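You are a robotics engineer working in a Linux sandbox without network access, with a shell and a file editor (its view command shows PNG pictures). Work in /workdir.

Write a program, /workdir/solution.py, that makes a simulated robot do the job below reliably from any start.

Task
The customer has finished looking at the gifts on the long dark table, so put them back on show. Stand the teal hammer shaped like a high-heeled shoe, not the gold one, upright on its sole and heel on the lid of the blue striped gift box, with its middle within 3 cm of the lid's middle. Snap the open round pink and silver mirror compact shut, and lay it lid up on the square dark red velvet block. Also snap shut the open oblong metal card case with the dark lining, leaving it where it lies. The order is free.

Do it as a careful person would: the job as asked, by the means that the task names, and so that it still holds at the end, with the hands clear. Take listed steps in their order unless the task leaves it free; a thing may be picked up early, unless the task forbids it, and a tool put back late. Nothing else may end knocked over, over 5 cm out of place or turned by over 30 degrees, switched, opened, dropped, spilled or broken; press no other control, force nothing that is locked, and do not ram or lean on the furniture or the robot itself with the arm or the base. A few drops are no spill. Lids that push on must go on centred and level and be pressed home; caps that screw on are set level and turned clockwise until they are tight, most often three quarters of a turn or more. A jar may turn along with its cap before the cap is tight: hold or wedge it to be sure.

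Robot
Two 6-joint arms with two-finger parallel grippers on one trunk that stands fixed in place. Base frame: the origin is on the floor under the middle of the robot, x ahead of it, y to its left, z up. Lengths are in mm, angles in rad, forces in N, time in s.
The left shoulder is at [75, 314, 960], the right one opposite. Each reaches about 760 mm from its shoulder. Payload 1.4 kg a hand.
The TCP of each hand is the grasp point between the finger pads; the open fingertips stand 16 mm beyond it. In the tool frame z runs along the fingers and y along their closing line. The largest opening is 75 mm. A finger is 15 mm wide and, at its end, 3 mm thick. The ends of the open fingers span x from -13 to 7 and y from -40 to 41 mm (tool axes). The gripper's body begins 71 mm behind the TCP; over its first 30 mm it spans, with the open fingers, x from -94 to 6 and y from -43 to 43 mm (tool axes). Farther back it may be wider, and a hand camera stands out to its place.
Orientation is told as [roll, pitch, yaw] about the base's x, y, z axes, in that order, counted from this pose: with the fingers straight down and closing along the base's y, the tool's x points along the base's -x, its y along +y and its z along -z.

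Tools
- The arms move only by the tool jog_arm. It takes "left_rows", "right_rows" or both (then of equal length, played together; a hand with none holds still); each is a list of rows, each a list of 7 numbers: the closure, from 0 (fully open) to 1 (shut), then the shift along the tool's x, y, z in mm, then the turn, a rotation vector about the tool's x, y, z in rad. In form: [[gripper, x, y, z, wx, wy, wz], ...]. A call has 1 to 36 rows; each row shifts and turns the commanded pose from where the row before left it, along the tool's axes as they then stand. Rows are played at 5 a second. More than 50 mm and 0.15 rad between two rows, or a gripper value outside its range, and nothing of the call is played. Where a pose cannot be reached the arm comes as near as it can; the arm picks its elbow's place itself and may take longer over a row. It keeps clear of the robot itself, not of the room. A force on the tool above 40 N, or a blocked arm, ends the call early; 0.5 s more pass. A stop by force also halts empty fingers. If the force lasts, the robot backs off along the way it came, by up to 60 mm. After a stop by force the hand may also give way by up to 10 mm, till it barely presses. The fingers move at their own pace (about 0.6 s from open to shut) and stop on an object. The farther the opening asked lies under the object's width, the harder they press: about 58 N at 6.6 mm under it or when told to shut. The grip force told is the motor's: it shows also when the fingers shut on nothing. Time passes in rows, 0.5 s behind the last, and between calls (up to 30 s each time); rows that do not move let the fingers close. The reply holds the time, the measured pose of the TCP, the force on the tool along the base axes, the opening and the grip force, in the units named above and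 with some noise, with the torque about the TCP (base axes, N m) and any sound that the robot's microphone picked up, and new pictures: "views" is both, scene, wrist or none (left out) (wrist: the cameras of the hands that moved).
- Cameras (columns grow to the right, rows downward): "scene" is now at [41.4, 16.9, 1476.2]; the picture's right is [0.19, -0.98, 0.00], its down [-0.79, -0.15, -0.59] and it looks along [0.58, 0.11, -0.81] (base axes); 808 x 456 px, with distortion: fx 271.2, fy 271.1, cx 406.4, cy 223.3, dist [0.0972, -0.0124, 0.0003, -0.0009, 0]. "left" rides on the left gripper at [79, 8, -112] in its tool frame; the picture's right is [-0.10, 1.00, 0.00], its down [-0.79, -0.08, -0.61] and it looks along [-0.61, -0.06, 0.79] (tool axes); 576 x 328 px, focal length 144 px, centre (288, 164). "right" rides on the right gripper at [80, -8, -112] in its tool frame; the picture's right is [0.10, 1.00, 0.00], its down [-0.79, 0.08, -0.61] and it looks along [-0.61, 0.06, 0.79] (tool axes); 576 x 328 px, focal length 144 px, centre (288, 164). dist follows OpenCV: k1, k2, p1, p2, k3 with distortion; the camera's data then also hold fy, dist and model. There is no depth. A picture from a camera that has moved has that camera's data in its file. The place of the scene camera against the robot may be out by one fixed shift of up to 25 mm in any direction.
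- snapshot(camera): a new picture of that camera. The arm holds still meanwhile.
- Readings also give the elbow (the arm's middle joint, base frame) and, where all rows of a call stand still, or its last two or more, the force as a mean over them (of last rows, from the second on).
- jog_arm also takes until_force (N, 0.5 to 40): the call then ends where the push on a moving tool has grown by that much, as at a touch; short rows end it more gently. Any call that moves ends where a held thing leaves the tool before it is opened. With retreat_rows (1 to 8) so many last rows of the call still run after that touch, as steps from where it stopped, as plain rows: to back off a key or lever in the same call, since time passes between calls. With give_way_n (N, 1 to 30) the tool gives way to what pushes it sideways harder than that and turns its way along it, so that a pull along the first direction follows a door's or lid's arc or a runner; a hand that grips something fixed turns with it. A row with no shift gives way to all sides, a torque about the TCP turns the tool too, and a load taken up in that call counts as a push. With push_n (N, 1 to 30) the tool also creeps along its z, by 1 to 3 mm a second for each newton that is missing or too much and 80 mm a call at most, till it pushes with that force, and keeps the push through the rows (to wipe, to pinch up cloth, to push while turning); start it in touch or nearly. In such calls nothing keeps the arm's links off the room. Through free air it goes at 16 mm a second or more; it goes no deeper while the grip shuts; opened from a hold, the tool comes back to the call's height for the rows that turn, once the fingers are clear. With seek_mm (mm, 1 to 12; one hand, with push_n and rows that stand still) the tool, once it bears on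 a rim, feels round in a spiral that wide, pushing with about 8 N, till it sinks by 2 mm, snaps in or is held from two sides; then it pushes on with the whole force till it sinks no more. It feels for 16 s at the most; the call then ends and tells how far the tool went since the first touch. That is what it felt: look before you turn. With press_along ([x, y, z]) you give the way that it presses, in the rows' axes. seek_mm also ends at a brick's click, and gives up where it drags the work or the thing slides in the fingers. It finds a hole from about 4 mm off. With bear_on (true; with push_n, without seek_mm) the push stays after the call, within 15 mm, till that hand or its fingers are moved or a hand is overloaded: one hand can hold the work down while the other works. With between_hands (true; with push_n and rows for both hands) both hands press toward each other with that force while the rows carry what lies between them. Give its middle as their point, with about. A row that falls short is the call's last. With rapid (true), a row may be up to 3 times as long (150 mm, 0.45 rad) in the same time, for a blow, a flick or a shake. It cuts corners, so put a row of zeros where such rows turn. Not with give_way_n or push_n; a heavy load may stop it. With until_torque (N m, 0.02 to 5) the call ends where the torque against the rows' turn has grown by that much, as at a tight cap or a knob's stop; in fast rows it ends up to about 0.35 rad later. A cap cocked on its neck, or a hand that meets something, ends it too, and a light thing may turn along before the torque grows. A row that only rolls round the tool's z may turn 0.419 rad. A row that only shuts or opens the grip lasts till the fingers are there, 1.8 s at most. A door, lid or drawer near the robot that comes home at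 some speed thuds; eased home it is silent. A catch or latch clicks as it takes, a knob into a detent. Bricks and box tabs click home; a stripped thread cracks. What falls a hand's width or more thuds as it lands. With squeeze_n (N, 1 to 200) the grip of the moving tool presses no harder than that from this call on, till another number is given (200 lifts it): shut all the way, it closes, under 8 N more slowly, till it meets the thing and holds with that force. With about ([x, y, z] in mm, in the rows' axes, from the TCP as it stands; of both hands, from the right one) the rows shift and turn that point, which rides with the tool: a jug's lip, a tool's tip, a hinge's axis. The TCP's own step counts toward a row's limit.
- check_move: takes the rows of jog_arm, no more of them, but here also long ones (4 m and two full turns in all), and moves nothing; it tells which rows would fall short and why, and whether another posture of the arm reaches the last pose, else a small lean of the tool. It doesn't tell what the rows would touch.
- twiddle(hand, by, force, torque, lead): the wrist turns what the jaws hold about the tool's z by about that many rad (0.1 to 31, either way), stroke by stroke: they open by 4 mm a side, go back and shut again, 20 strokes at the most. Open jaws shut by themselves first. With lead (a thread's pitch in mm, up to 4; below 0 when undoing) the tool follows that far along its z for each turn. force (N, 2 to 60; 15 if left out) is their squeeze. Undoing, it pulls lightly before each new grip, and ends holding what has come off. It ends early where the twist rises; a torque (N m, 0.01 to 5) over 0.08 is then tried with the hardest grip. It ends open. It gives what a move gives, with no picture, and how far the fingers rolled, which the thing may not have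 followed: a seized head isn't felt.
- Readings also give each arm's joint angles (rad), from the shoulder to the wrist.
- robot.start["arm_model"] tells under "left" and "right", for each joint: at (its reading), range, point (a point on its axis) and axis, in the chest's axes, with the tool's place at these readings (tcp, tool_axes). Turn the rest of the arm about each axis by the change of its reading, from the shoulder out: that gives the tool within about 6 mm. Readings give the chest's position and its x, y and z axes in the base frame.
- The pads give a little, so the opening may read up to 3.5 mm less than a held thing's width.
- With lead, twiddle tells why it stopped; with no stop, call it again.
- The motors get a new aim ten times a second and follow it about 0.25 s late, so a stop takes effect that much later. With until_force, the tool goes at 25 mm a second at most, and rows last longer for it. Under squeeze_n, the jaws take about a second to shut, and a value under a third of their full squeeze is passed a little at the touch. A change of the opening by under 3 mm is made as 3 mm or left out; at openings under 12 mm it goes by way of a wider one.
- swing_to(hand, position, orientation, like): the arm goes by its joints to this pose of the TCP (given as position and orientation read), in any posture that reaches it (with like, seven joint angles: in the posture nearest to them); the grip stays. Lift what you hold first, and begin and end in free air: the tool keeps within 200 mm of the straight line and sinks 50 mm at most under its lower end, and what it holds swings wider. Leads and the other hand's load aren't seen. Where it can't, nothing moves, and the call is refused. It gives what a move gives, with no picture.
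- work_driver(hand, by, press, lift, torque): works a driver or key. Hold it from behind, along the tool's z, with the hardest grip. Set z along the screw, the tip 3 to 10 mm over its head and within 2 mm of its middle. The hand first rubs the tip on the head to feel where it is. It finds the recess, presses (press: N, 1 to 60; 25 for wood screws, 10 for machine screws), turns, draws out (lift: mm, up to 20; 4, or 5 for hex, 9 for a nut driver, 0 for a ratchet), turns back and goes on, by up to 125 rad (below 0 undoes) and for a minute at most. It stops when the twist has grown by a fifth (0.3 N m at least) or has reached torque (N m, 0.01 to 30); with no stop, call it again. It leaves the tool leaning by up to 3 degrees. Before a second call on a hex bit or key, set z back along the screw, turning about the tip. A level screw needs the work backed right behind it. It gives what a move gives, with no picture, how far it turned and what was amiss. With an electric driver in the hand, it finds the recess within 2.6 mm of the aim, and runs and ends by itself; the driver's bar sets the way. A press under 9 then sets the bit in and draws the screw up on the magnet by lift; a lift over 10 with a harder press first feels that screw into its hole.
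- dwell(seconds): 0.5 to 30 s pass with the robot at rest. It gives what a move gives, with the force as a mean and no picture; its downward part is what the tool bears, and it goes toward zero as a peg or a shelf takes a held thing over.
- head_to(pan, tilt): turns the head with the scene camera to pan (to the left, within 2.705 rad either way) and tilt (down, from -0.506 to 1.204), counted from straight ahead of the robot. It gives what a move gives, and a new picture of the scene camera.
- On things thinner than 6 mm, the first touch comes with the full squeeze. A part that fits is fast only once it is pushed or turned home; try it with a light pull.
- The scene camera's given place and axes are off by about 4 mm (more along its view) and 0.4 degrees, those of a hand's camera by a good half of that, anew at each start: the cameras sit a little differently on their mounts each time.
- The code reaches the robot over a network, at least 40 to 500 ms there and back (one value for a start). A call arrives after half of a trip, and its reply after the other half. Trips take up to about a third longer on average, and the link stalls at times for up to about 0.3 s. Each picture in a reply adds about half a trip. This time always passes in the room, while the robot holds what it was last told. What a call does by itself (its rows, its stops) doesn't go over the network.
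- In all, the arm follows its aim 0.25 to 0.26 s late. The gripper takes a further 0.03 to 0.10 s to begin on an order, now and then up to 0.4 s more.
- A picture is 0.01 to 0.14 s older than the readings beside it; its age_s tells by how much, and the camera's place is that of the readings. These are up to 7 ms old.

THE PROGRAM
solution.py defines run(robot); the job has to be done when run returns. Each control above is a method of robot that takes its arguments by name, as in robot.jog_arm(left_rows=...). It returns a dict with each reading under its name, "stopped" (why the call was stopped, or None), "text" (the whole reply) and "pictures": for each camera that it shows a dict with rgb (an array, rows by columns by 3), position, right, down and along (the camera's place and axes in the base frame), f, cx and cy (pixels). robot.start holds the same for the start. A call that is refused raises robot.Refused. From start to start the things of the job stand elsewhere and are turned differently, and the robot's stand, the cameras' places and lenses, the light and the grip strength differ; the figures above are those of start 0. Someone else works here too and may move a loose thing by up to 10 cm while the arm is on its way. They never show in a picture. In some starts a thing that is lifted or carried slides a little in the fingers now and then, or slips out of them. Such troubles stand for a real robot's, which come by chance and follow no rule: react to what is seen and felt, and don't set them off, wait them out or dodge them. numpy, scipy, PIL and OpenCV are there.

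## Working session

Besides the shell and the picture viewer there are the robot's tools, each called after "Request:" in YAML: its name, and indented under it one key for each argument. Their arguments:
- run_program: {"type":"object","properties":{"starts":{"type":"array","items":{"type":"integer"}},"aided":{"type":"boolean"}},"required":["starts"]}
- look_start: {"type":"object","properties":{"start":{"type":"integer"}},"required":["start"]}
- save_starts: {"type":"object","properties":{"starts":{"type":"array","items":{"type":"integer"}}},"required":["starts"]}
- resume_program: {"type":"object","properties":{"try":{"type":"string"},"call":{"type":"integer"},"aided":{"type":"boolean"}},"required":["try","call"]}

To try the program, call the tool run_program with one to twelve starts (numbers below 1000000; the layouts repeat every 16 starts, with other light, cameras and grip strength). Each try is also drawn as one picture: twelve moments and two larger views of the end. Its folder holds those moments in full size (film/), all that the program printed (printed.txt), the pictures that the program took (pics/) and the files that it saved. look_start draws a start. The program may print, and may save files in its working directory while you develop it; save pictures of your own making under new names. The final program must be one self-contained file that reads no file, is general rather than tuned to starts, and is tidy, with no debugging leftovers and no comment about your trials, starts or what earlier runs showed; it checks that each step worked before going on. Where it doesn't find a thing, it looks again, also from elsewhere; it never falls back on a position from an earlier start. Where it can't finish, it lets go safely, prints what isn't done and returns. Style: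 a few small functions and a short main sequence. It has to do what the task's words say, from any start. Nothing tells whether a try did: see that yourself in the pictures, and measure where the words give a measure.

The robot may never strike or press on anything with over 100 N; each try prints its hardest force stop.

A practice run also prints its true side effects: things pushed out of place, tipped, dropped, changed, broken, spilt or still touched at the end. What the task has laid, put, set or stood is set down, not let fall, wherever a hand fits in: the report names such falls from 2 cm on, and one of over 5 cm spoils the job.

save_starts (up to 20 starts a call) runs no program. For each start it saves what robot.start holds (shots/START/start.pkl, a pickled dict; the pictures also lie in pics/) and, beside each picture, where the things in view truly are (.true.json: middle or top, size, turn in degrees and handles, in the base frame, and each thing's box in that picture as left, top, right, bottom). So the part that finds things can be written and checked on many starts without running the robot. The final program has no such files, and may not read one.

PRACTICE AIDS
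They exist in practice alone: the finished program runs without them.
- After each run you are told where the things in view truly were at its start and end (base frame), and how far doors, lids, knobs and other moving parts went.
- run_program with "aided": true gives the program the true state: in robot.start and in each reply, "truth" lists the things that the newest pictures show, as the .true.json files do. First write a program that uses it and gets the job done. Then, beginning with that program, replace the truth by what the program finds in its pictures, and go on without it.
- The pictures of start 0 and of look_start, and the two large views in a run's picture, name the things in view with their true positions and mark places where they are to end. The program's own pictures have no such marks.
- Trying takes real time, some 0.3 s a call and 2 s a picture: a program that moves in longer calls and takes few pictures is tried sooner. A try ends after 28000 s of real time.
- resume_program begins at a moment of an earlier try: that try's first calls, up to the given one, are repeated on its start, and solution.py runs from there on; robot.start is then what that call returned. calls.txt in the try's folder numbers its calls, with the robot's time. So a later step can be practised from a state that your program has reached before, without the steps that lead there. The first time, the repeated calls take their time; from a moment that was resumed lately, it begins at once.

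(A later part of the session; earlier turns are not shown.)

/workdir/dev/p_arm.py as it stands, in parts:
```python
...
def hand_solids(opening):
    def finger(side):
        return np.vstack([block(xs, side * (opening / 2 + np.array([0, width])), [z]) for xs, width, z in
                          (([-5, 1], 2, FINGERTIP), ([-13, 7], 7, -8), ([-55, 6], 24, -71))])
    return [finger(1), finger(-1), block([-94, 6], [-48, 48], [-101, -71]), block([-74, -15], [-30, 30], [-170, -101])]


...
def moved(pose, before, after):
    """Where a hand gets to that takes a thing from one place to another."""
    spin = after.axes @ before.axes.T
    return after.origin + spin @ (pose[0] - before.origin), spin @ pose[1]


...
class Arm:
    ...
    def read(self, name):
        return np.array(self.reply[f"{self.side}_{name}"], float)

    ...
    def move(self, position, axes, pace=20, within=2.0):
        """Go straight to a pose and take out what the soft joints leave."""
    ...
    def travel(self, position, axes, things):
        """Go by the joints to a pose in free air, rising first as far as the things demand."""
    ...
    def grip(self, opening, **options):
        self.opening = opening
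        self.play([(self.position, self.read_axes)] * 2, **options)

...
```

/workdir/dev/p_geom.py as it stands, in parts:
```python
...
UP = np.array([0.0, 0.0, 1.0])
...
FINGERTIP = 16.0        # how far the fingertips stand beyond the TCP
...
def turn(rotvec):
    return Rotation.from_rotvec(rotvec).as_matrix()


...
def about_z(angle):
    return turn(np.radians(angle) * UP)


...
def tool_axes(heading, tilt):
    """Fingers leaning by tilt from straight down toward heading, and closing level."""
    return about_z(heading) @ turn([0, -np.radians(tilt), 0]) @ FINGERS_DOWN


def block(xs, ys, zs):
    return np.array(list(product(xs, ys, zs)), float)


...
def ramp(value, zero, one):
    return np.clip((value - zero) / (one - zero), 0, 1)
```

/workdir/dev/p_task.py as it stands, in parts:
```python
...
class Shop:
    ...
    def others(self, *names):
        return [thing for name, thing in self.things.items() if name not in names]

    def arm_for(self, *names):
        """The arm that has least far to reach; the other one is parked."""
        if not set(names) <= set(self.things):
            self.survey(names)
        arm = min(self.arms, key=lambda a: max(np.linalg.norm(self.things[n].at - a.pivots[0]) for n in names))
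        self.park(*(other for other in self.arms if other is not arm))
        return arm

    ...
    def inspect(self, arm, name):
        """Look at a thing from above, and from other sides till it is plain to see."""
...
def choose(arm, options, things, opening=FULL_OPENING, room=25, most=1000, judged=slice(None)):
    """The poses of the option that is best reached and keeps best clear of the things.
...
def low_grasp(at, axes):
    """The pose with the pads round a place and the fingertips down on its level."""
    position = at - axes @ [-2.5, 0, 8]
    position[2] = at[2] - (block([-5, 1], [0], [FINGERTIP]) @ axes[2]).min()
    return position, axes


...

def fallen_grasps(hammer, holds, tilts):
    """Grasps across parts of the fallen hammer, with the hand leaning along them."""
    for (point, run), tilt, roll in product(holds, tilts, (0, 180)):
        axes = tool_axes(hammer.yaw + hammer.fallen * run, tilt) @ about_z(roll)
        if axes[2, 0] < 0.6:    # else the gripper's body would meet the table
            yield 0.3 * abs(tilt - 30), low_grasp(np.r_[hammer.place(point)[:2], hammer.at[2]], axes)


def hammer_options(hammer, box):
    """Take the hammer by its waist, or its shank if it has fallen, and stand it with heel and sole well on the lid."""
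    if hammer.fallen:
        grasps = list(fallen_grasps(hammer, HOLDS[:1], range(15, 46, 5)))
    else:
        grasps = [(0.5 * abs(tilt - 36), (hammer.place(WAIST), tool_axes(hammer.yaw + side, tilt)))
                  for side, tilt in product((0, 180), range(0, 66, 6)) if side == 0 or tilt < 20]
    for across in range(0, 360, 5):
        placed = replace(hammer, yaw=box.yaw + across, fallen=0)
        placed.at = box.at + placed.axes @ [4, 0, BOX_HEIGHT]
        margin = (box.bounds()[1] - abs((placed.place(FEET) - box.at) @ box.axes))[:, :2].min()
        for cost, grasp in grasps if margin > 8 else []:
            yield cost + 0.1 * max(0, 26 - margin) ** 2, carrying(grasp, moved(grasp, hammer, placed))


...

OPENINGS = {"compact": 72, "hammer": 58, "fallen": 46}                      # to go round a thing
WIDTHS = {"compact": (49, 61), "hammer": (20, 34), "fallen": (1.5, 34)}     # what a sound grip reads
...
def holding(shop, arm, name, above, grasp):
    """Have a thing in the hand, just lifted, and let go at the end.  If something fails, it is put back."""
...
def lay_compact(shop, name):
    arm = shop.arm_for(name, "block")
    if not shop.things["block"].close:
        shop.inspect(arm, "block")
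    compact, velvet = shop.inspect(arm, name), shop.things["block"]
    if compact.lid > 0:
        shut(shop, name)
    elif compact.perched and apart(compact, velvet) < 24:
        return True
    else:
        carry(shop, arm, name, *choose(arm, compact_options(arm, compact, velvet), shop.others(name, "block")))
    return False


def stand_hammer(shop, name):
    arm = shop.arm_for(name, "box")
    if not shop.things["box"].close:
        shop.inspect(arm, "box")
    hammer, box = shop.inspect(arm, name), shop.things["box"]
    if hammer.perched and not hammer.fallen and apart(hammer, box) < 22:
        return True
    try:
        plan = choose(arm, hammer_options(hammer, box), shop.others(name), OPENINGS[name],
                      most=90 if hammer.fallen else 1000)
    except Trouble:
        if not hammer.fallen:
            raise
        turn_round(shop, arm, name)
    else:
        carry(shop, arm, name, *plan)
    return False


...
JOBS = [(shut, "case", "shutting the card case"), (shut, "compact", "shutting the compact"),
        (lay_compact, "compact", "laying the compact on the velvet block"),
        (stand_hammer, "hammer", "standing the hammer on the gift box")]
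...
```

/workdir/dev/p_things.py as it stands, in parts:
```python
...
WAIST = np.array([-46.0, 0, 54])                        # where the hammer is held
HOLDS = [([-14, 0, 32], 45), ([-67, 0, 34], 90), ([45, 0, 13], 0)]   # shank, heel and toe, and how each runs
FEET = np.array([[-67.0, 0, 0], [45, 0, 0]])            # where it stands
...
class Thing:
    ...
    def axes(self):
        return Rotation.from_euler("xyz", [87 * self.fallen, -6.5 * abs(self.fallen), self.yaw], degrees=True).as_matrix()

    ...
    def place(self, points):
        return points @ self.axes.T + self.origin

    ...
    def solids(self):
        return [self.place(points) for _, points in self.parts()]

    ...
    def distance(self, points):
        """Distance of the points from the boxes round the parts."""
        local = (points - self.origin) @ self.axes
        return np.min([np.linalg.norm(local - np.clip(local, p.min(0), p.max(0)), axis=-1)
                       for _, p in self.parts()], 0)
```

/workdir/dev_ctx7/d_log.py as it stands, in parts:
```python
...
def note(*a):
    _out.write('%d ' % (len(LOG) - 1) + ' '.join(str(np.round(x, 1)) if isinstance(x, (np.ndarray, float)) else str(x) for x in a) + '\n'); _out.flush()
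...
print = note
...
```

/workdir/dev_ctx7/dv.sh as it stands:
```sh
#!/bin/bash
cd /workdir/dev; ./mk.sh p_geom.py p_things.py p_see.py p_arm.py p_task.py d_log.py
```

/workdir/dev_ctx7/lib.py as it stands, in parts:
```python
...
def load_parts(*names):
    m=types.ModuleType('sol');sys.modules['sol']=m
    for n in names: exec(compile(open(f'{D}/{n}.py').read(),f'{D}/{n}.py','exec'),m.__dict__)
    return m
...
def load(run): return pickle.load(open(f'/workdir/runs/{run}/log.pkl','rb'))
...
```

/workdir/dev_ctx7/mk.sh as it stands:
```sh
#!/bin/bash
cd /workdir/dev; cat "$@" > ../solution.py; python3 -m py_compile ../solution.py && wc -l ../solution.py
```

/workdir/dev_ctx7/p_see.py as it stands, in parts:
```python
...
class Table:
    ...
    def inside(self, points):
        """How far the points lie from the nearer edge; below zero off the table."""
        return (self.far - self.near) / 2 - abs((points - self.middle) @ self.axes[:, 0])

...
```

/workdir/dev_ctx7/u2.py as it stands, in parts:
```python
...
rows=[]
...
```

View /workdir/runs/033_start515/film.png

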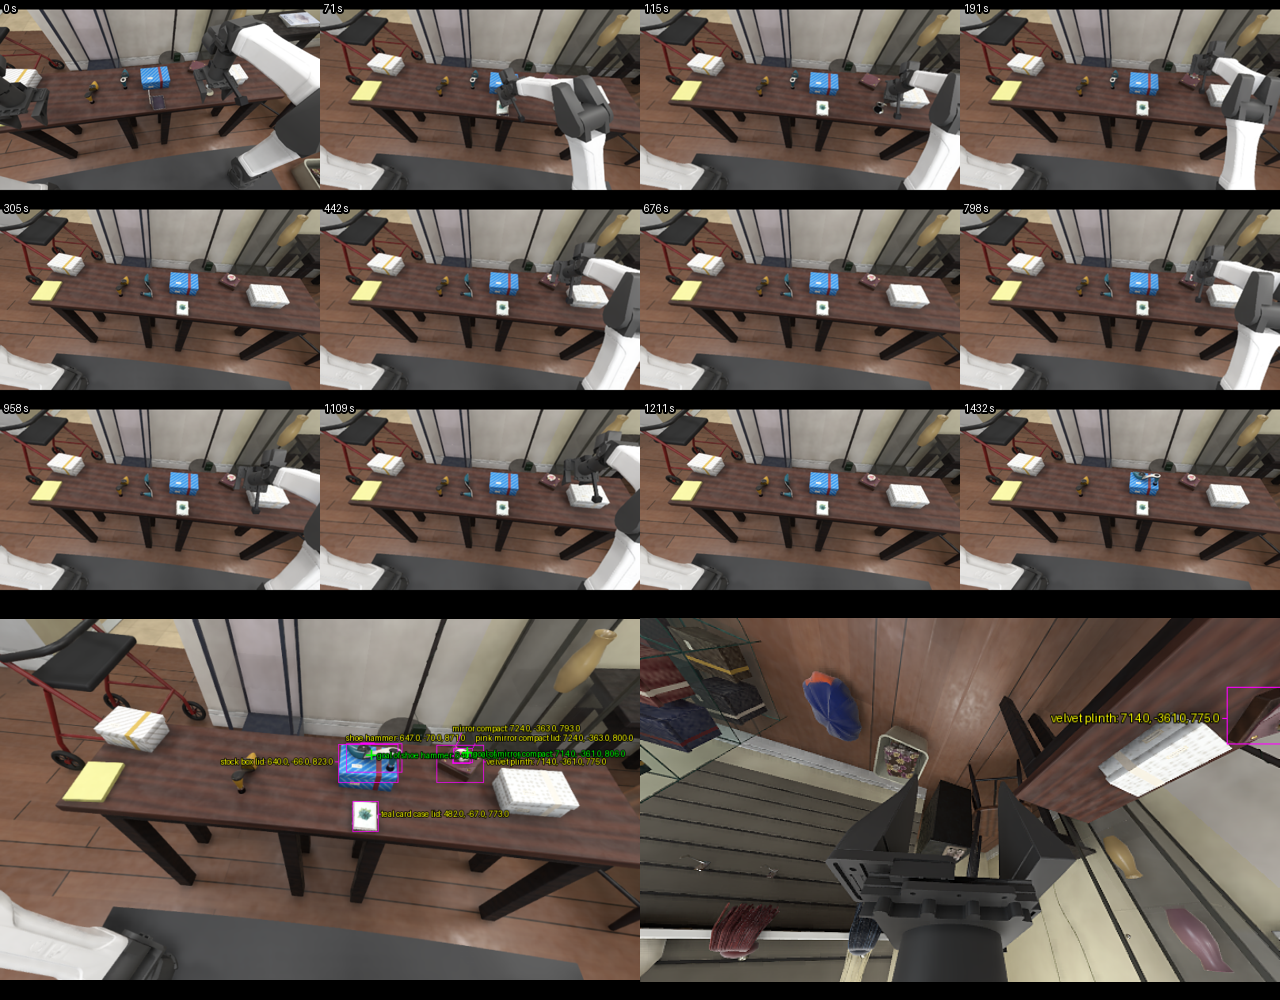

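```bash
cd /workdir/dev && cat > f7.py <<'E'
from lib import *
L=load(sys.argv[1]);a,b=int(sys.argv[2]),int(sys.argv[3]);side=sys.argv[4]
for i in range(a,b+1):
    n,k,o=L[i];rows=np.array(k.get(side+'_rows',[[0]*7]))
    h=[(t['centre'],t['yaw'],t.get('tilt')) for t in o.get('truth',[]) if t['name']=='shoe hammer']
    print(i,'%.1f'%o['time'],len(rows),rows[:,1:4].sum(0).round(0),o[side+'_position'],np.degrees(o[side+'_orientation']).round(0),o[side+'_force'],o[side+'_width'],o['stopped'] or '',o.get('heard',''),*h[:2])
E
python3 f7.py 033_start515 293 341 left; cat u2.py; python3 u2.py 033_start515:293:341
```

```text
293 1301.1 1 [0. 0. 0.] [570.6, 155.4, 885.2] [ -0. -29. -13.] [4.0, -2.0, -0.3] 74.9   ([621.0, 143.0, 782.0], -5.0, 86) ([605.0, 304.0, 798.0], 0.0, 0)
294 1311.8 2 [0. 0. 0.] [569.8, 156.1, 886.5] [ -0. -29. -13.] [-1.5, 0.2, -1.8] 45.8   ([621.0, 143.0, 782.0], -5.0, 86) ([605.0, 304.0, 798.0], 0.0, 0)
295 1319.7 36 [12. 18. 35.] [588.0, 171.3, 864.5] [ 27.  10. -85.] [-8.6, 4.1, -0.6] 45.8   ([621.0, 143.0, 782.0], -5.0, 86) ([605.0, 304.0, 798.0], 0.0, 0)
296 1325.2 25 [-22.  24.  -5.] [600.7, 141.4, 866.3] [   3.   36. -135.] [-1.8, 1.6, 0.8] 45.8   ([621.0, 143.0, 782.0], -5.0, 86) ([605.0, 304.0, 798.0], 0.0, 0)
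297 1326.8 5 [-29.  -3.  32.] [596.1, 139.4, 824.8] [   0.   36. -137.] [1.0, -1.0, 1.8] 45.8   ([621.0, 143.0, 782.0], -5.0, 86) ([605.0, 304.0, 798.0], 0.0, 0)
298 1327.6 1 [0. 0. 0.] [596.1, 139.4, 824.7] [   0.   36. -137.] [0.8, 0.1, 1.5] 45.8   ([621.0, 143.0, 782.0], -5.0, 86) ([605.0, 304.0, 798.0], 0.0, 0)
299 1329.4 4 [-14.  -3.  27.] [598.4, 141.9, 797.5] [   0.   37. -137.] [3.6, -3.2, 1.6] 45.8   ([621.0, 143.0, 782.0], -5.0, 86) ([605.0, 304.0, 798.0], 0.0, 0)
300 1330.4 2 [-1. -2.  3.] [599.2, 143.9, 797.1] [   0.   37. -137.] [-0.8, -0.9, 1.3] 45.8   ([621.0, 143.0, 782.0], -5.0, 86) ([605.0, 304.0, 798.0], 0.0, 0)
301 1331.2 1 [0. 0. 0.] [599.2, 144.0, 797.0] [   0.   37. -137.] [-0.8, -0.1, 2.1] 45.8   ([621.0, 143.0, 782.0], -5.0, 86) ([605.0, 304.0, 798.0], 0.0, 0)
302 1332.9 4 [ 0. -2. 16.] [605.9, 150.0, 794.0] [   0.   37. -137.] [-5.4, 2.2, 3.9] 45.8   ([621.0, 143.0, 782.0], -5.0, 86) ([605.0, 304.0, 798.0], 0.0, 0)
303 1333.9 2 [-2. -2.  3.] [606.4, 149.9, 793.5] [  -0.   36. -137.] [-5.2, 0.8, 5.0] 45.8   ([621.0, 143.0, 782.0], -5.0, 86) ([605.0, 304.0, 798.0], 0.0, 0)
304 1334.9 2 [-2.  0.  3.] [606.5, 150.0, 793.4] [  -0.   36. -137.] [-3.1, -0.4, 6.8] 45.8   ([621.0, 143.0, 782.0], -4.0, 86) ([605.0, 304.0, 798.0], 0.0, 0)
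305 1335.9 2 [-2.  0.  3.] [607.4, 150.5, 793.4] [  -0.   37. -137.] [-5.0, 1.7, 7.7] 45.8   ([621.0, 143.0, 782.0], -4.0, 86) ([605.0, 304.0, 798.0], 0.0, 0)
306 1336.8 2 [-2.  0.  3.] [608.0, 150.5, 793.1] [  -0.   37. -137.] [-2.4, -1.9, 8.9] 45.8   ([621.0, 143.0, 782.0], -4.0, 86) ([605.0, 304.0, 798.0], 0.0, 0)
307 1337.8 2 [-2.  0.  3.] [608.3, 150.6, 792.9] [  -0.   37. -137.] [-5.7, 0.9, 9.4] 46.1   ([621.0, 143.0, 782.0], -4.0, 86) ([605.0, 304.0, 798.0], 0.0, 0)
308 1338.8 2 [-2.  0.  3.] [608.9, 150.9, 792.7] [  -0.   38. -137.] [-4.9, -0.5, 11.3] 46.1   ([621.0, 143.0, 782.0], -4.0, 86) ([605.0, 304.0, 798.0], 0.0, 0)
309 1340.0 3 [ 11.  -3. -17.] [608.8, 151.2, 794.4] [   1.   38. -137.] [5.5, -4.6, 4.3] 45.8   ([621.0, 143.0, 782.0], -4.0, 86) ([605.0, 304.0, 798.0], 0.0, 0)
310 1341.0 2 [ 1.  0. -2.] [607.9, 152.1, 791.9] [   0.   34. -137.] [-6.1, 2.8, 3.2] 45.8   ([621.0, 143.0, 782.0], -4.0, 86) ([605.0, 304.0, 798.0], 0.0, 0)
311 1342.4 2 [0. 0. 0.] [609.2, 151.0, 794.0] [   1.   34. -136.] [4.4, -3.7, 4.7] 7.7   ([625.0, 143.0, 781.0], 0.0, 92) ([605.0, 304.0, 798.0], 0.0, 0)
312 1343.6 3 [ 12.   0. -18.] [604.7, 152.0, 794.8] [  -1.   34. -138.] [3.4, -1.5, -1.3] 7.7   ([621.0, 146.0, 780.0], 0.0, 93) ([605.0, 304.0, 798.0], 0.0, 0)
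313 1344.8 3 [ 11.   3. -13.] [597.9, 157.3, 796.1] [  -4.   34. -139.] [-1.4, 1.9, -3.1] 7.7   ([613.0, 152.0, 780.0], 0.0, 95) ([605.0, 304.0, 798.0], 0.0, 0)
314 1345.9 3 [ 10.   8. -10.] [599.4, 155.9, 798.1] [  -4.   34. -139.] [-2.0, 1.2, -3.8] 7.7   ([614.0, 151.0, 782.0], 0.0, 95) ([605.0, 304.0, 798.0], 0.0, 0)
315 1347.1 3 [ 9.  7. -9.] [606.7, 151.0, 810.6] [  -1.   35. -138.] [7.6, -4.2, -4.8] 7.7   ([622.0, 146.0, 795.0], 0.0, 94) ([605.0, 304.0, 798.0], 0.0, 0)
316 1349.1 5 [-20. -26. -20.] [570.0, 148.7, 815.1] [  -0.   36. -138.] [5.2, -3.1, -4.1] 7.7   ([586.0, 143.0, 800.0], 0.0, 94) ([605.0, 304.0, 798.0], 0.0, 0)
317 1353.0 9 [ 70.  -1. -98.] [564.3, 147.6, 928.8] [  -1.   35. -138.] [0.4, -0.1, -4.4] 7.7   ([580.0, 141.0, 914.0], 0.0, 94) ([605.0, 304.0, 798.0], 0.0, 0)
318 1360.8 36 [-152.   86.    4.] [621.6, -41.7, 951.7] [ 57. -20. -85.] [-1.8, 2.4, -1.1] 7.4   ([642.0, -38.0, 957.0], 51.0, 20) ([605.0, 304.0, 798.0], 0.0, 0)
319 1362.6 6 [-24. -12.   5.] [621.8, -68.3, 945.5] [ 58. -31. -84.] [-9.9, 9.4, -3.3] 7.4   ([641.0, -63.0, 950.0], 53.0, 11) ([605.0, 304.0, 798.0], 0.0, 0)
320 1363.8 3 [  4. -20.   9.] [619.2, -78.0, 923.4] [ 56. -34. -84.] [-5.8, 6.4, -3.3] 6.7   ([638.0, -72.0, 929.0], 54.0, 12) ([605.0, 304.0, 798.0], 0.0, 0)
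321 1364.6 1 [0. 0. 0.] [619.2, -78.1, 923.5] [ 56. -34. -84.] [-6.1, 5.7, -2.8] 6.7   ([638.0, -72.0, 929.0], 54.0, 12) ([605.0, 304.0, 798.0], 0.0, 0)
322 1369.3 9 [ 21. -22.  35.] [635.9, -83.3, 880.9] [ 56. -34. -83.] [-6.2, 6.2, -1.2] 6.2   ([653.0, -79.0, 886.0], 57.0, 14) ([605.0, 304.0, 798.0], 0.0, 0)
323 1370.2 2 [ 4. -1.  2.] [638.3, -81.6, 870.6] [ 57. -35. -84.] [1.7, -2.5, -2.7] 6.2   ([655.0, -78.0, 876.0], 57.0, 13) ([605.0, 304.0, 798.0], 0.0, 0)
324 1371.2 2 [ 3. -3.  1.] [637.8, -81.5, 869.7] [ 56. -34. -84.] [-4.8, 3.0, -1.4] 6.2   ([655.0, -77.0, 875.0], 57.0, 14) ([605.0, 304.0, 798.0], 0.0, 0)
325 1372.2 2 [ 3. -2.  1.] [638.2, -81.8, 869.1] [ 57. -35. -84.] [1.3, -3.5, -1.5] 6.2   ([655.0, -78.0, 875.0], 57.0, 13) ([605.0, 304.0, 798.0], 0.0, 0)
326 1373.2 2 [ 2. -3.  2.] [639.1, -82.1, 868.7] [ 58. -35. -84.] [2.5, -2.2, -0.8] 6.2   ([656.0, -78.0, 875.0], 57.0, 13) ([605.0, 304.0, 798.0], 0.0, 0)
327 1374.2 2 [-3.  6. -6.] [638.2, -81.1, 869.1] [ 58. -35. -84.] [8.0, -6.9, -3.0] 6.2   ([655.0, -77.0, 874.0], 57.0, 12) ([605.0, 304.0, 798.0], 0.0, 0)
328 1375.4 2 [0. 0. 0.] [638.7, -81.5, 870.1] [ 58. -35. -85.] [6.9, -5.7, -2.6] 12.2   ([656.0, -75.0, 873.0], 57.0, 8) ([605.0, 304.0, 798.0], 0.0, 0)
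329 1376.5 2 [0. 0. 0.] [639.4, -81.4, 873.9] [ 58. -35. -85.] [4.4, -5.0, -2.0] 33.4   ([651.0, -74.0, 871.0], 59.0, 0) ([605.0, 304.0, 798.0], 0.0, 0)
330 1379.3 11 [  1.   0. -45.] [604.6, -70.2, 904.2] [ 60. -36. -86.] [5.7, -5.7, -0.9] 33.4   ([647.0, -70.0, 871.0], 60.0, 0) ([605.0, 304.0, 798.0], 0.0, 0)
331 1380.5 3 [ 6. -8.  1.] [601.1, -70.9, 901.2] [ 60. -36. -85.] [1.5, 0.4, -1.4] 33.4   ([647.0, -70.0, 871.0], 60.0, 0) ([605.0, 304.0, 798.0], 0.0, 0)
332 1381.7 3 [ 4. -4.  2.] [600.4, -70.3, 899.9] [ 59. -36. -85.] [-0.5, 0.9, 0.1] 33.4   ([647.0, -70.0, 871.0], 60.0, 0) ([605.0, 304.0, 798.0], 0.0, 0)
333 1383.7 7 [-30.  36. -54.] [574.1, -64.2, 958.2] [ 59. -36. -85.] [5.1, -4.0, -1.1] 33.4   ([647.0, -70.0, 871.0], 60.0, 0) ([605.0, 304.0, 798.0], 0.0, 0)
334 1385.9 2 [0. 0. 0.] [574.5, -63.7, 957.8] [ 59. -36. -85.] [0.4, 0.9, -0.6] 74.9   ([647.0, -70.0, 871.0], 60.0, 0) ([605.0, 304.0, 798.0], 0.0, 0)
335 1393.7 36 [431. 526.  13.] [441.3, 550.5, 984.8] [ 18. -27.  13.] [8.8, 3.5, 2.1] 74.9   ([647.0, -70.0, 871.0], 60.0, 0) ([605.0, 304.0, 798.0], 0.0, 0)
336 1399.7 27 [174. 255. -65.] [141.7, 600.3, 1022.9] [  1. -11.  74.] [1.9, 2.7, 0.9] 74.9   ([647.0, -70.0, 871.0], 60.0, 0)
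337 1400.7 2 [-2. -8.  1.] [147.4, 598.7, 1022.9] [  1. -11.  74.] [-0.8, 2.5, 0.6] 74.9   ([647.0, -70.0, 871.0], 60.0, 0)
338 1408.8 1 [0 0 0] [147.5, 598.5, 1023.0] [  1. -11.  74.] [-0.7, 2.2, 0.5] 74.9   ([647.0, -70.0, 871.0], 60.0, 0)
339 1411.8 1 [0 0 0] [147.6, 598.4, 1023.0] [  1. -11.  74.] [0.6, 1.4, 0.7] 74.9   ([647.0, -70.0, 871.0], 60.0, 0)
340 1412.8 1 [0 0 0] [147.6, 598.4, 1023.0] [  1. -11.  74.] [-0.4, 1.3, -0.5] 74.9   ([647.0, -70.0, 871.0], 60.0, 0) ([605.0, 304.0, 798.0], 0.0, 0)
341 1413.6 1 [0 0 0] [147.6, 598.4, 1023.0] [  1. -11.  74.] [0.7, 0.8, 1.3] 74.9   ([647.0, -70.0, 871.0], 60.0, 0) ([605.0, 304.0, 798.0], 0.0, 0)
# u2.py run:from:to ... : picture sequences
import sys,glob,cv2,numpy as np,os
rows=[]
for a in sys.argv[1:]:
    r,f,t=a.split(':');d=glob.glob(f'/workdir/runs/{r}')[0]
    P=sorted(glob.glob(d+'/pics/*.png'))[int(f):int(t) if t else None];row=[]
    for p in P:
        im=cv2.resize(cv2.imread(p)[0:260,138:438],(150,130),interpolation=cv2.INTER_AREA)
        cv2.putText(im,d.split('start')[1]+' '+os.path.basename(p)[:5],(2,12),0,0.4,(0,255,255),1);row.append(im)
    while len(row)%9:row.append(row[0]*0)
    rows+=[np.hstack(row[i:i+9]) for i in range(0,len(row),9)]
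cv2.imwrite('/workdir/v/a.png',np.vstack(rows))Traceback (most recent call last):
  File "/workdir/dev/u2.py", line 12, in <module>
    cv2.imwrite('/workdir/v/a.png',np.vstack(rows))
                                   ~~~~~~~~~^^^^^^
    return _nx.concatenate(arrs, 0, dtype=dtype, casting=casting)
           ~~~~~~~~~~~~~~~^^^^^^^^^^^^^^^^^^^^^^^^^^^^^^^^^^^^^^^
ValueError: need at least one array to concatenate
```

View /workdir/v/a.png

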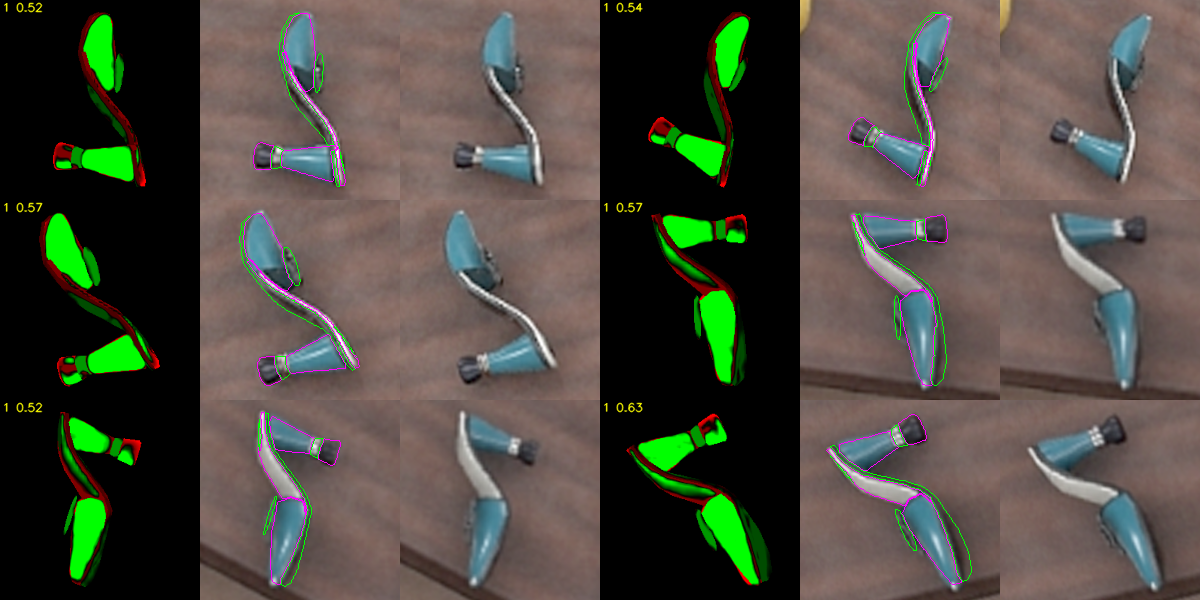

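```bash
cd /workdir/dev && python3 - <<'E'
s=open('p_task.py').read()
s=s.replace('''        axes = tool_axes(hammer.yaw + hammer.fallen * run, tilt) @ about_z(roll)
''','''        axes = hammer.axes @ turn([-hammer.fallen * np.pi / 2, 0, 0]) @ tool_axes(hammer.fallen * run, tilt) @ about_z(roll)
''')
s=s.replace("(block([-5, 1], [0], [FINGERTIP]) @ axes[2]).min()","(block([-5, 1], [-20, 20], [FINGERTIP]) @ axes[2]).min()")
open('p_task.py','w').write(s)
E
cat > f8.py <<'E'
from lib import *
from scipy.spatial import ConvexHull
S=load_parts('p_geom','p_things','p_see','p_arm','p_task')
t=S.Thing('teal hammer',np.array([500,0,760.]),0,fallen=1)
H=[ConvexHull(p,qhull_options='QJ').equations for p in t.solids()]
def dense(solids,n=4000):
    rng=np.random.default_rng(0);return np.vstack([rng.dirichlet(np.ones(len(s))*.12,n)@s for s in solids])
def gap(p,R,op,up=0):
    P=dense(S.hand_solids(op)+[S.block([6,94],[-22,22],[-127,-97])])@R.T+p+[0,0,up]
    return min((P@h[:,:3].T+h[:,3]).max(1).min() for h in H)
print('hold run opening: gaps for lean 10..45, camera low | body low')
for hold in (([-14,0,32],45),([-8,0,26],45),([-22,0,40],45),([-30,0,48],42)):
  for op in (46,36,28):
    row={0:[],1:[]}
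    for tilt in range(10,46,5):
        for c,(p,R) in S.fallen_grasps(t,[hold],[tilt]): row[int(R[2,0]>0)].append('%3.0f'%gap(p,R,op,2))
    print(hold,op,*row[0],'|',*row[1])
print('other holds, lean -45..45')
for hold in S.HOLDS:
  for op in (56,46):
    row={0:[],1:[]}
    for tilt in range(-45,46,10):
        for c,(p,R) in S.fallen_grasps(t,[hold],[tilt]): row[int(R[2,0]>0)].append('%d:%.0f'%(tilt,gap(p,R,op,2)))
    print(hold,op,*row[0],'|',*row[1])
E
python3 f8.py
```

```text
hold run opening: gaps for lean 10..45, camera low | body low
([-14, 0, 32], 45) 46   0   0   0   0   0   0   0   0 |   0   0   0   0   0
([-14, 0, 32], 45) 36   0   0   0   0   0   0   0   0 |   0   0   0   0   0
([-14, 0, 32], 45) 28   0   0   0   0   0   0   0   0 |   0   0   0   0   0
([-8, 0, 26], 45) 46   0   0   0   0   0   0   0   0 |   0   0   0   0   0
([-8, 0, 26], 45) 36   0   0   0   0   0   0   0   0 |   0   0   0   0   0
([-8, 0, 26], 45) 28   0   0   0   0   0   0   0   0 |   0   0   0   0   0
([-22, 0, 40], 45) 46   0   0   0   0   0   0   0  -2 |   0   0  -0  -2  -5
([-22, 0, 40], 45) 36   0   0   0   0   0   0   0  -1 |   0   0   0  -1  -4
([-22, 0, 40], 45) 28   0   0   0   0   0   0   0   0 |   0   0   0   0  -3
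([-30, 0, 48], 42) 46   0   0  -1  -2  -4  -5  -6  -8 |  -3  -4  -6  -7  -9
([-30, 0, 48], 42) 36   0   0   0  -0  -2  -3  -4  -6 |  -1  -2  -4  -7  -9
([-30, 0, 48], 42) 28   0   0   0   0   0  -1  -3  -5 |   0  -1  -3  -6  -7
other holds, lean -45..45
([-14, 0, 32], 45) 56 -45:-0 -35:0 -25:0 -15:0 -5:0 5:0 15:0 25:0 35:0 45:0 | -35:-8 -25:-2 -15:0 -5:0 5:0 15:0 25:0
([-14, 0, 32], 45) 46 -45:-3 -35:0 -25:0 -15:0 -5:0 5:0 15:0 25:0 35:0 45:0 | -35:-8 -25:-4 -15:-0 -5:0 5:0 15:0 25:0
([-67, 0, 34], 90) 56 -45:0 -35:0 -25:0 -15:0 -5:0 5:0 15:-1 25:-2 35:-2 45:-2 | -25:0 -15:0 -5:0 5:-1 15:-2 25:-2 35:-2
([-67, 0, 34], 90) 46 -45:0 -35:0 -25:0 -15:0 -5:0 5:0 15:0 25:-0 35:-1 45:-2 | -25:0 -15:0 -5:0 5:0 15:-0 25:-1 35:-2
([45, 0, 13], 0) 56 -45:0 -35:0 -25:0 -15:0 -5:0 5:0 15:0 25:0 35:0 45:0 | -35:0 -25:0 -15:0 -5:0 5:0 15:0 25:0
([45, 0, 13], 0) 46 -45:0 -35:0 -25:0 -15:0 -5:0 5:0 15:0 25:0 35:0 45:0 | -35:0 -25:0 -15:0 -5:0 5:0 15:0 25:0
```

```bash
cd /workdir/dev && python3 - <<'E'
s=open('f8.py').read()
s=s.replace("H=[ConvexHull(p,qhull_options='QJ').equations for p in t.solids()]","H=[ConvexHull(p,qhull_options='QJ').equations for p in [q+np.random.default_rng(0).normal(0,.15,q.shape) for q in t.solids()]]")
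open('f8.py','w').write(s)
E
python3 f8.py
```

```text
hold run opening: gaps for lean 10..45, camera low | body low
([-14, 0, 32], 45) 46   4   6   7   8   9   9   7   5 |   8   9   6   4   0
([-14, 0, 32], 45) 36   1   3   4   5   6   6   5   5 |   6   6   6   4   0
([-14, 0, 32], 45) 28   0   1   2   3   3   3   3   3 |   3   4   4   4   1
([-8, 0, 26], 45) 46   0   0   1   2   3   2   2   2 |   2   3   3   2   2
([-8, 0, 26], 45) 36  -0  -0  -0  -0  -0  -0  -0  -0 |  -0  -0  -0   0   0
([-8, 0, 26], 45) 28  -0  -0  -0  -0  -0  -0  -0  -0 |  -0  -0  -0   0  -0
([-22, 0, 40], 45) 46   9   7   6   5   4   2   0  -2 |   4   2  -0  -2  -5
([-22, 0, 40], 45) 36   9  10   9   8   6   4   2  -1 |   6   4   2  -1  -3
([-22, 0, 40], 45) 28   7   8   8   8   8   6   3   1 |   7   5   3   0  -3
([-30, 0, 48], 42) 46   2   0  -1  -2  -3  -5  -6  -8 |  -3  -4  -5  -7  -9
([-30, 0, 48], 42) 36   4   3   1  -0  -2  -3  -4  -6 |  -1  -2  -4  -7  -9
([-30, 0, 48], 42) 28   6   4   3   1   0  -1  -3  -5 |   1  -1  -3  -5  -7
other holds, lean -45..45
([-14, 0, 32], 45) 56 -45:-0 -35:-0 -25:2 -15:6 -5:9 5:5 15:9 25:8 35:6 45:2 | -35:-8 -25:-2 -15:-0 -5:1 5:8 15:6 25:2
([-14, 0, 32], 45) 46 -45:-3 -35:-0 -25:0 -15:3 -5:5 5:2 15:6 25:8 35:9 45:5 | -35:-8 -25:-4 -15:-0 -5:-0 5:7 15:9 25:4
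([-67, 0, 34], 90) 56 -45:6 -35:6 -25:4 -15:2 -5:1 5:1 15:-1 25:-2 35:-2 45:-2 | -25:7 -15:5 -5:3 5:-1 15:-2 25:-2 35:-2
([-67, 0, 34], 90) 46 -45:10 -35:9 -25:8 -15:6 -5:4 5:4 15:2 25:-0 35:-1 45:-2 | -25:10 -15:8 -5:5 5:1 15:-0 25:-1 35:-2
([45, 0, 13], 0) 56 -45:5 -35:5 -25:5 -15:5 -5:5 5:5 15:5 25:5 35:5 45:5 | -35:6 -25:5 -15:5 -5:5 5:5 15:5 25:5
([45, 0, 13], 0) 46 -45:1 -35:0 -25:0 -15:0 -5:0 5:0 15:0 25:0 35:0 45:0 | -35:1 -25:1 -15:0 -5:0 5:0 15:0 25:0
```

```bash
cd /workdir/dev && python3 - <<'E'
s=open('p_things.py').read()
s=s.replace("HOLDS = [([-14, 0, 32], 45), ([-67, 0, 34], 90), ([45, 0, 13], 0)]   # shank, heel and toe, and how each runs",
"HOLDS = [([-17, 0, 35], 45, 24), ([-67, 0, 34], 90, -24), ([60, 0, 11], 0, 0)]   # shank, heel, toe: run, best lean")
open('p_things.py','w').write(s)
s=open('p_task.py').read()
a=s.index('def fallen_grasps');b=s.index('def hammer_options')
s=s[:a]+'''def fallen_grasps(hammer, holds, tilts):
    """Grasps across parts of the fallen hammer, with the hand leaning along them."""
    level = hammer.axes @ turn([-hammer.fallen * np.pi / 2, 0, 0])
    for (point, run, lean), tilt, roll in product(holds, tilts, (0, 180)):
        axes = level @ tool_axes(hammer.fallen * run, tilt) @ about_z(roll)
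        if axes[2, 0] < 0.6:    # else the gripper's body would meet the table
            yield (0.5 * abs(tilt - lean) + 20 * ramp(axes[2, 0], 0.35, 0.6),
                   low_grasp(np.r_[hammer.place(point)[:2], hammer.at[2]], axes))


'''+s[b:]
s=s.replace('"fallen": 46}','"fallen": 44}')
s=s.replace('''    if not shop.things["block"].close:
''','''    if not (shop.things["block"].close or shop.things[name].perched):
''').replace('''    if not shop.things["box"].close:
''','''    if not (shop.things["box"].close or shop.things[name].perched):
''')
open('p_task.py','w').write(s)
E
cat > d_topple.py <<'E'


# ---- test only: tip the hammer over somewhere, then do the hammer job alone
import random
def topple(shop, name):
    arm = shop.arm_for(name, "box"); shop.inspect(arm, "box")
    hammer, box = shop.inspect(arm, name), shop.things["box"]
    if hammer.fallen: return True
    above, grasp, _, _ = choose(arm, hammer_options(hammer, box), shop.others(name), OPENINGS[name])
    with holding(shop, arm, name, above, grasp):
        options, side = [], random.choice((1, -1))
        for _ in range(600):
            s = random.random(); at = hammer.at * s + box.at * (1 - s) + [random.gauss(-20, 60), random.gauss(0, 60), 0]
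            laid = replace(hammer, at=at, yaw=random.uniform(-180, 180))
            if shop.table.inside(at) < 90: continue
            p, R = moved(grasp, hammer, laid); K = turn(laid.axes[:, 0] * side * 0.7)
            options.append((random.uniform(0, 30) + max(0, 110 - min(t.distance(at) for t in shop.others())), [(at + K @ (p - at) + 26 * UP, K @ R)]))
        p, R = choose(arm, options, shop.others(), room=50)[0]
        arm.travel(p + 50 * UP, R, shop.others()); arm.move(p, R, within=5); arm.load = []; arm.grip(75); note('tipped', side)
    return True
JOBS[:3] = [(topple, 'hammer', 'topple')]
E
./mk.sh p_geom.py p_things.py p_see.py p_arm.py p_task.py d_log.py d_topple.py; cat ev.py
```

```text
1259 ../solution.py
# ev.py pattern : summary of aided runs
import db;from lib import *
S=load_parts('p_geom','p_things')
for r in sorted(db.runs(sys.argv[1]),key=lambda r:int(r.split('start')[1].split('_')[0])):
    L=load(r);TL=truth_log(L);tr=open(f'/workdir/runs/{r}/trace.txt').read().split('\n')
    T=[true_things(S,t) for t in TL];s=''
    if 'compact' in T[-1]:
        c=[t['compact'] for t in T];k=[j for j in range(1,len(c)) if c[j].lid!=c[j-1].lid]
        if k: s+=f" lid slid {np.linalg.norm(c[k[-1]].at-c[k[0]-1].at):.0f}"
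        e=T[-1];f=[t['now'] for t in TL[-1] if t['name']=='velvet corner']
        s+=f" | case {np.linalg.norm(e['case'].at-T[0]['case'].at):.0f} lid {e['case'].lid} | comp {((e['compact'].at-e['velvet block'].at)@e['velvet block'].axes).round()} flap {f}"
        if 'teal hammer' in e: s+=f" | ham {((e['teal hammer'].at-e['blue box'].at)@e['teal hammer'].axes).round()}"
    print(r,f"{len(L)} calls {L[-1][2].get('time',0):.0f}s",s)
    for l in tr:
        if any(k in l for k in('TROUBLE','Not done','Error','stopped')): print('     ',l[:150])
```

Request:
run_program:
  starts: [400,401,402,404,405,406]
  aided: true

```text
start 400: the program ran to its end; ended at 711 s after 188 calls; force stops 0; side effects: hammer shelf tipped; picture: runs/034_start400/film.png
truly, at the start (base frame, mm): shoe hammer middle [522.0, 503.0, 798.0], turned 0.0 degrees; stock box lid middle [540.0, 202.0, 823.0], turned -90.0 degrees; pink mirror compact lid middle [453.0, -72.0, 793.0], turned to 100.1 degrees (shut 0.0, open 115.0); mirror compact middle [442.0, -105.0, 763.0], turned -19.0 degrees; velvet plinth middle [601.0, -16.0, 775.0], turned -152.0 degrees; teal card case lid middle [380.0, 245.0, 803.0], turned to 100.0 degrees (shut 0.0, open 115.0); shoe hammer middle [505.0, 572.0, 798.0], turned 0.0 degrees; card case middle [380.0, 202.0, 765.0], turned -90.0 degrees; order pad middle [420.0, 726.0, 766.0], turned -86.0 degrees; velvet corner middle [589.0, -58.0, 791.0], turned to 14.0 degrees (shut 0.0, open 26.0); stock box middle [540.0, 202.0, 794.0], turned -90.0 degrees
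truly, at the end (base frame, mm): shoe hammer middle [447.0, 388.0, 782.0], turned -7.0 degrees; stock box lid middle [540.0, 202.0, 823.0], turned -90.0 degrees; pink mirror compact lid middle [453.0, -72.0, 793.0], turned to 100.1 degrees (shut 0.0, open 115.0); mirror compact middle [442.0, -105.0, 763.0], turned -19.0 degrees; velvet plinth middle [601.0, -16.0, 775.0], turned -152.0 degrees; teal card case lid middle [380.0, 245.0, 803.0], turned to 100.0 degrees (shut 0.0, open 115.0); shoe hammer middle [505.0, 572.0, 798.0], turned 0.0 degrees; order pad middle [420.0, 726.0, 766.0], turned -86.0 degrees; stock box lid middle [500.0, -526.0, 815.0], turned -89.0 degrees; stock box middle [500.0, -526.0, 790.0], turned -89.0 degrees
truly, parts that move: pink mirror compact lid turns from 0 (shut) to 115 (open) degrees: 100.1 at the start, 100.1 to 100.1 on the way, 100.1 at the end; teal card case lid turns from 0 (shut) to 115 (open) degrees: 100 at the start, 100 to 100 on the way, 100 at the end; velvet corner turns from 0 (shut) to 26 (open) degrees: 14 at the start, 14 to 14 on the way, 14 at the end

start 401: the program ran to its end; ended at 274 s after 82 calls; force stops 0; side effects: none; picture: runs/034_start401/film.png
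truly, at the start (base frame, mm): shoe hammer middle [414.0, 474.0, 798.0], turned 0.0 degrees; stock box lid middle [540.0, 183.0, 823.0], turned -90.0 degrees; pink mirror compact lid middle [438.0, -18.0, 793.0], turned to 100.1 degrees (shut 0.0, open 115.0); mirror compact middle [429.0, -52.0, 763.0], turned -14.0 degrees; velvet plinth middle [541.0, -115.0, 775.0], turned -160.0 degrees; teal card case lid middle [380.0, 226.0, 803.0], turned to 100.0 degrees (shut 0.0, open 115.0); card case middle [380.0, 183.0, 765.0], turned -90.0 degrees; velvet corner middle [523.0, -155.0, 791.0], turned to 14.0 degrees (shut 0.0, open 26.0); stock box middle [540.0, 183.0, 794.0], turned -90.0 degrees
truly, at the end (base frame, mm): shoe hammer middle [550.0, 172.0, 871.0], turned -59.0 degrees; stock box lid middle [540.0, 183.0, 823.0], turned -90.0 degrees; pink mirror compact lid middle [438.0, -18.0, 793.0], turned to 100.1 degrees (shut 0.0, open 115.0); mirror compact middle [429.0, -52.0, 763.0], turned -14.0 degrees; velvet plinth middle [541.0, -115.0, 775.0], turned -160.0 degrees; teal card case lid middle [380.0, 226.0, 803.0], turned to 100.0 degrees (shut 0.0, open 115.0); order pad middle [420.0, 726.0, 766.0], turned -86.0 degrees; shoe hammer middle [505.0, 553.0, 798.0], turned 0.0 degrees; stock box lid middle [500.0, -526.0, 815.0], turned -89.0 degrees; stock box middle [500.0, -526.0, 790.0], turned -89.0 degrees
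truly, parts that move: pink mirror compact lid turns from 0 (shut) to 115 (open) degrees: 100.1 at the start, 100.1 to 100.1 on the way, 100.1 at the end; teal card case lid turns from 0 (shut) to 115 (open) degrees: 100 at the start, 100 to 100 on the way, 100 at the end; velvet corner turns from 0 (shut) to 26 (open) degrees: 14 at the start, 14 to 14 on the way, 14 at the end

start 402: the program ran to its end; ended at 211 s after 79 calls; force stops 0; side effects: none; picture: runs/034_start402/film.png
truly, at the start (base frame, mm): shoe hammer middle [572.0, 263.0, 798.0], turned 0.0 degrees; stock box lid middle [612.0, 80.0, 823.0], turned -90.0 degrees; pink mirror compact lid middle [396.0, -294.0, 793.0], turned to 100.1 degrees (shut 0.0, open 115.0); mirror compact middle [426.0, -276.0, 763.0], turned 120.0 degrees; velvet plinth middle [593.0, -186.0, 775.0], turned 154.0 degrees; teal card case lid middle [452.0, 123.0, 803.0], turned to 100.0 degrees (shut 0.0, open 115.0); shoe hammer middle [577.0, 450.0, 798.0], turned 0.0 degrees; velvet corner middle [552.0, -200.0, 791.0], turned to 14.0 degrees (shut 0.0, open 26.0); card case middle [452.0, 80.0, 765.0], turned -90.0 degrees; order pad middle [420.0, 726.0, 766.0], turned -86.0 degrees
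truly, at the end (base frame, mm): shoe hammer middle [624.0, 73.0, 871.0], turned -55.0 degrees; stock box lid middle [612.0, 80.0, 823.0], turned -90.0 degrees; pink mirror compact lid middle [396.0, -294.0, 793.0], turned to 100.1 degrees (shut 0.0, open 115.0); mirror compact middle [426.0, -276.0, 763.0], turned 120.0 degrees; velvet plinth middle [593.0, -186.0, 775.0], turned 154.0 degrees; teal card case lid middle [452.0, 123.0, 803.0], turned to 100.0 degrees (shut 0.0, open 115.0); order pad middle [420.0, 726.0, 766.0], turned -86.0 degrees; stock box lid middle [500.0, -526.0, 815.0], turned -89.0 degrees; stock box middle [500.0, -526.0, 790.0], turned -89.0 degrees
truly, parts that move: pink mirror compact lid turns from 0 (shut) to 115 (open) degrees: 100.1 at the start, 100.1 to 100.1 on the way, 100.1 at the end; teal card case lid turns from 0 (shut) to 115 (open) degrees: 100 at the start, 100 to 100 on the way, 100 at the end; velvet corner turns from 0 (shut) to 26 (open) degrees: 14 at the start, 14 to 14 on the way, 14 at the end

start 404: the program ran to its end; ended at 236 s after 79 calls; force stops 0; side effects: none; picture: runs/034_start404/film.png
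truly, at the start (base frame, mm): shoe hammer middle [688.0, 261.0, 798.0], turned 0.0 degrees; stock box lid middle [660.0, 80.0, 823.0], turned -90.0 degrees; pink mirror compact lid middle [431.0, -142.0, 793.0], turned to 100.1 degrees (shut 0.0, open 115.0); mirror compact middle [421.0, -109.0, 763.0], turned -163.0 degrees; velvet plinth middle [639.0, -123.0, 775.0], turned 58.0 degrees; teal card case lid middle [500.0, 123.0, 803.0], turned to 100.0 degrees (shut 0.0, open 115.0); shoe hammer middle [625.0, 450.0, 798.0], turned 0.0 degrees; card case middle [500.0, 80.0, 765.0], turned -90.0 degrees; velvet corner middle [629.0, -81.0, 791.0], turned to 14.0 degrees (shut 0.0, open 26.0); order pad middle [470.0, 726.0, 766.0], turned -86.0 degrees
truly, at the end (base frame, mm): shoe hammer middle [662.0, 78.0, 871.0], turned -55.0 degrees; stock box lid middle [660.0, 80.0, 823.0], turned -90.0 degrees; pink mirror compact lid middle [431.0, -142.0, 793.0], turned to 100.1 degrees (shut 0.0, open 115.0); mirror compact middle [421.0, -109.0, 763.0], turned -163.0 degrees; velvet plinth middle [639.0, -123.0, 775.0], turned 58.0 degrees; teal card case lid middle [500.0, 123.0, 803.0], turned to 100.0 degrees (shut 0.0, open 115.0); order pad middle [470.0, 726.0, 766.0], turned -86.0 degrees; stock box lid middle [550.0, -526.0, 815.0], turned -89.0 degrees
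truly, parts that move: pink mirror compact lid turns from 0 (shut) to 115 (open) degrees: 100.1 at the start, 100.1 to 100.1 on the way, 100.1 at the end; teal card case lid turns from 0 (shut) to 115 (open) degrees: 100 at the start, 100 to 100 on the way, 100 at the end; velvet corner turns from 0 (shut) to 26 (open) degrees: 14 at the start, 14 to 14 on the way, 14 at the end

start 405: the program ran to its end; ended at 280 s after 83 calls; force stops 0; side effects: none; picture: runs/034_start405/film.png
truly, at the start (base frame, mm): shoe hammer middle [586.0, 410.0, 798.0], turned 0.0 degrees; stock box lid middle [640.0, 162.0, 823.0], turned -90.0 degrees; pink mirror compact lid middle [490.0, -167.0, 793.0], turned to 100.1 degrees (shut 0.0, open 115.0); mirror compact middle [485.0, -201.0, 763.0], turned -9.0 degrees; velvet plinth middle [670.0, -131.0, 775.0], turned 95.0 degrees; teal card case lid middle [480.0, 205.0, 803.0], turned to 100.0 degrees (shut 0.0, open 115.0); shoe hammer middle [605.0, 532.0, 798.0], turned 0.0 degrees; card case middle [480.0, 162.0, 765.0], turned -90.0 degrees; order pad middle [520.0, 726.0, 766.0], turned -86.0 degrees; velvet corner middle [636.0, -103.0, 791.0], turned to 14.0 degrees (shut 0.0, open 26.0)
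truly, at the end (base frame, mm): shoe hammer middle [652.0, 152.0, 871.0], turned -53.0 degrees; stock box lid middle [640.0, 162.0, 823.0], turned -90.0 degrees; pink mirror compact lid middle [490.0, -167.0, 793.0], turned to 100.1 degrees (shut 0.0, open 115.0); mirror compact middle [485.0, -201.0, 763.0], turned -9.0 degrees; velvet plinth middle [670.0, -131.0, 775.0], turned 95.0 degrees; teal card case lid middle [480.0, 205.0, 803.0], turned to 100.0 degrees (shut 0.0, open 115.0)
truly, parts that move: pink mirror compact lid turns from 0 (shut) to 115 (open) degrees: 100.1 at the start, 100.1 to 100.1 on the way, 100.1 at the end; teal card case lid turns from 0 (shut) to 115 (open) degrees: 100 at the start, 100 to 100 on the way, 100 at the end; velvet corner turns from 0 (shut) to 26 (open) degrees: 14 at the start, 14 to 14 on the way, 14 at the end

start 406: the program ran to its end; ended at 1140 s after 97 calls; force stops 0; side effects: hammer shelf tipped; hammer shelf on the floor; hammer shelf was dropped, not set down; picture: runs/034_start406/film.png
truly, at the start (base frame, mm): shoe hammer middle [457.0, 230.0, 798.0], turned 0.0 degrees; stock box lid middle [627.0, 80.0, 823.0], turned -90.0 degrees; pink mirror compact lid middle [552.0, -77.0, 793.0], turned to 100.1 degrees (shut 0.0, open 115.0); mirror compact middle [527.0, -101.0, 763.0], turned -46.0 degrees; velvet plinth middle [648.0, -266.0, 775.0], turned -18.0 degrees; teal card case lid middle [467.0, 123.0, 803.0], turned to 100.0 degrees (shut 0.0, open 115.0); shoe hammer middle [592.0, 450.0, 798.0], turned 0.0 degrees; card case middle [467.0, 80.0, 765.0], turned -90.0 degrees; order pad middle [470.0, 726.0, 766.0], turned -86.0 degrees; stock box middle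 [627.0, 80.0, 794.0], turned -90.0 degrees; velvet corner middle [687.0, -247.0, 791.0], turned to 14.0 degrees (shut 0.0, open 26.0)
truly, at the end (base frame, mm): shoe hammer middle [310.0, 267.0, 22.0], turned 142.0 degrees; stock box lid middle [627.0, 80.0, 823.0], turned -90.0 degrees; pink mirror compact lid middle [552.0, -77.0, 793.0], turned to 100.1 degrees (shut 0.0, open 115.0); mirror compact middle [527.0, -101.0, 763.0], turned -46.0 degrees; velvet plinth middle [648.0, -266.0, 775.0], turned -18.0 degrees; teal card case lid middle [467.0, 123.0, 803.0], turned to 100.0 degrees (shut 0.0, open 115.0); order pad middle [470.0, 726.0, 766.0], turned -86.0 degrees; stock box lid middle [550.0, -526.0, 815.0], turned -89.0 degrees
truly, parts that move: pink mirror compact lid turns from 0 (shut) to 115 (open) degrees: 100.1 at the start, 100.1 to 100.1 on the way, 100.1 at the end; teal card case lid turns from 0 (shut) to 115 (open) degrees: 100 at the start, 100 to 100 on the way, 100 at the end; velvet corner turns from 0 (shut) to 26 (open) degrees: 14 at the start, 14 to 14 on the way, 14 at the end; brass tack slides from 0 (shut) to 9 (open) mm: 0 at the start, 0 to 0 on the way, 0 at the end
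```

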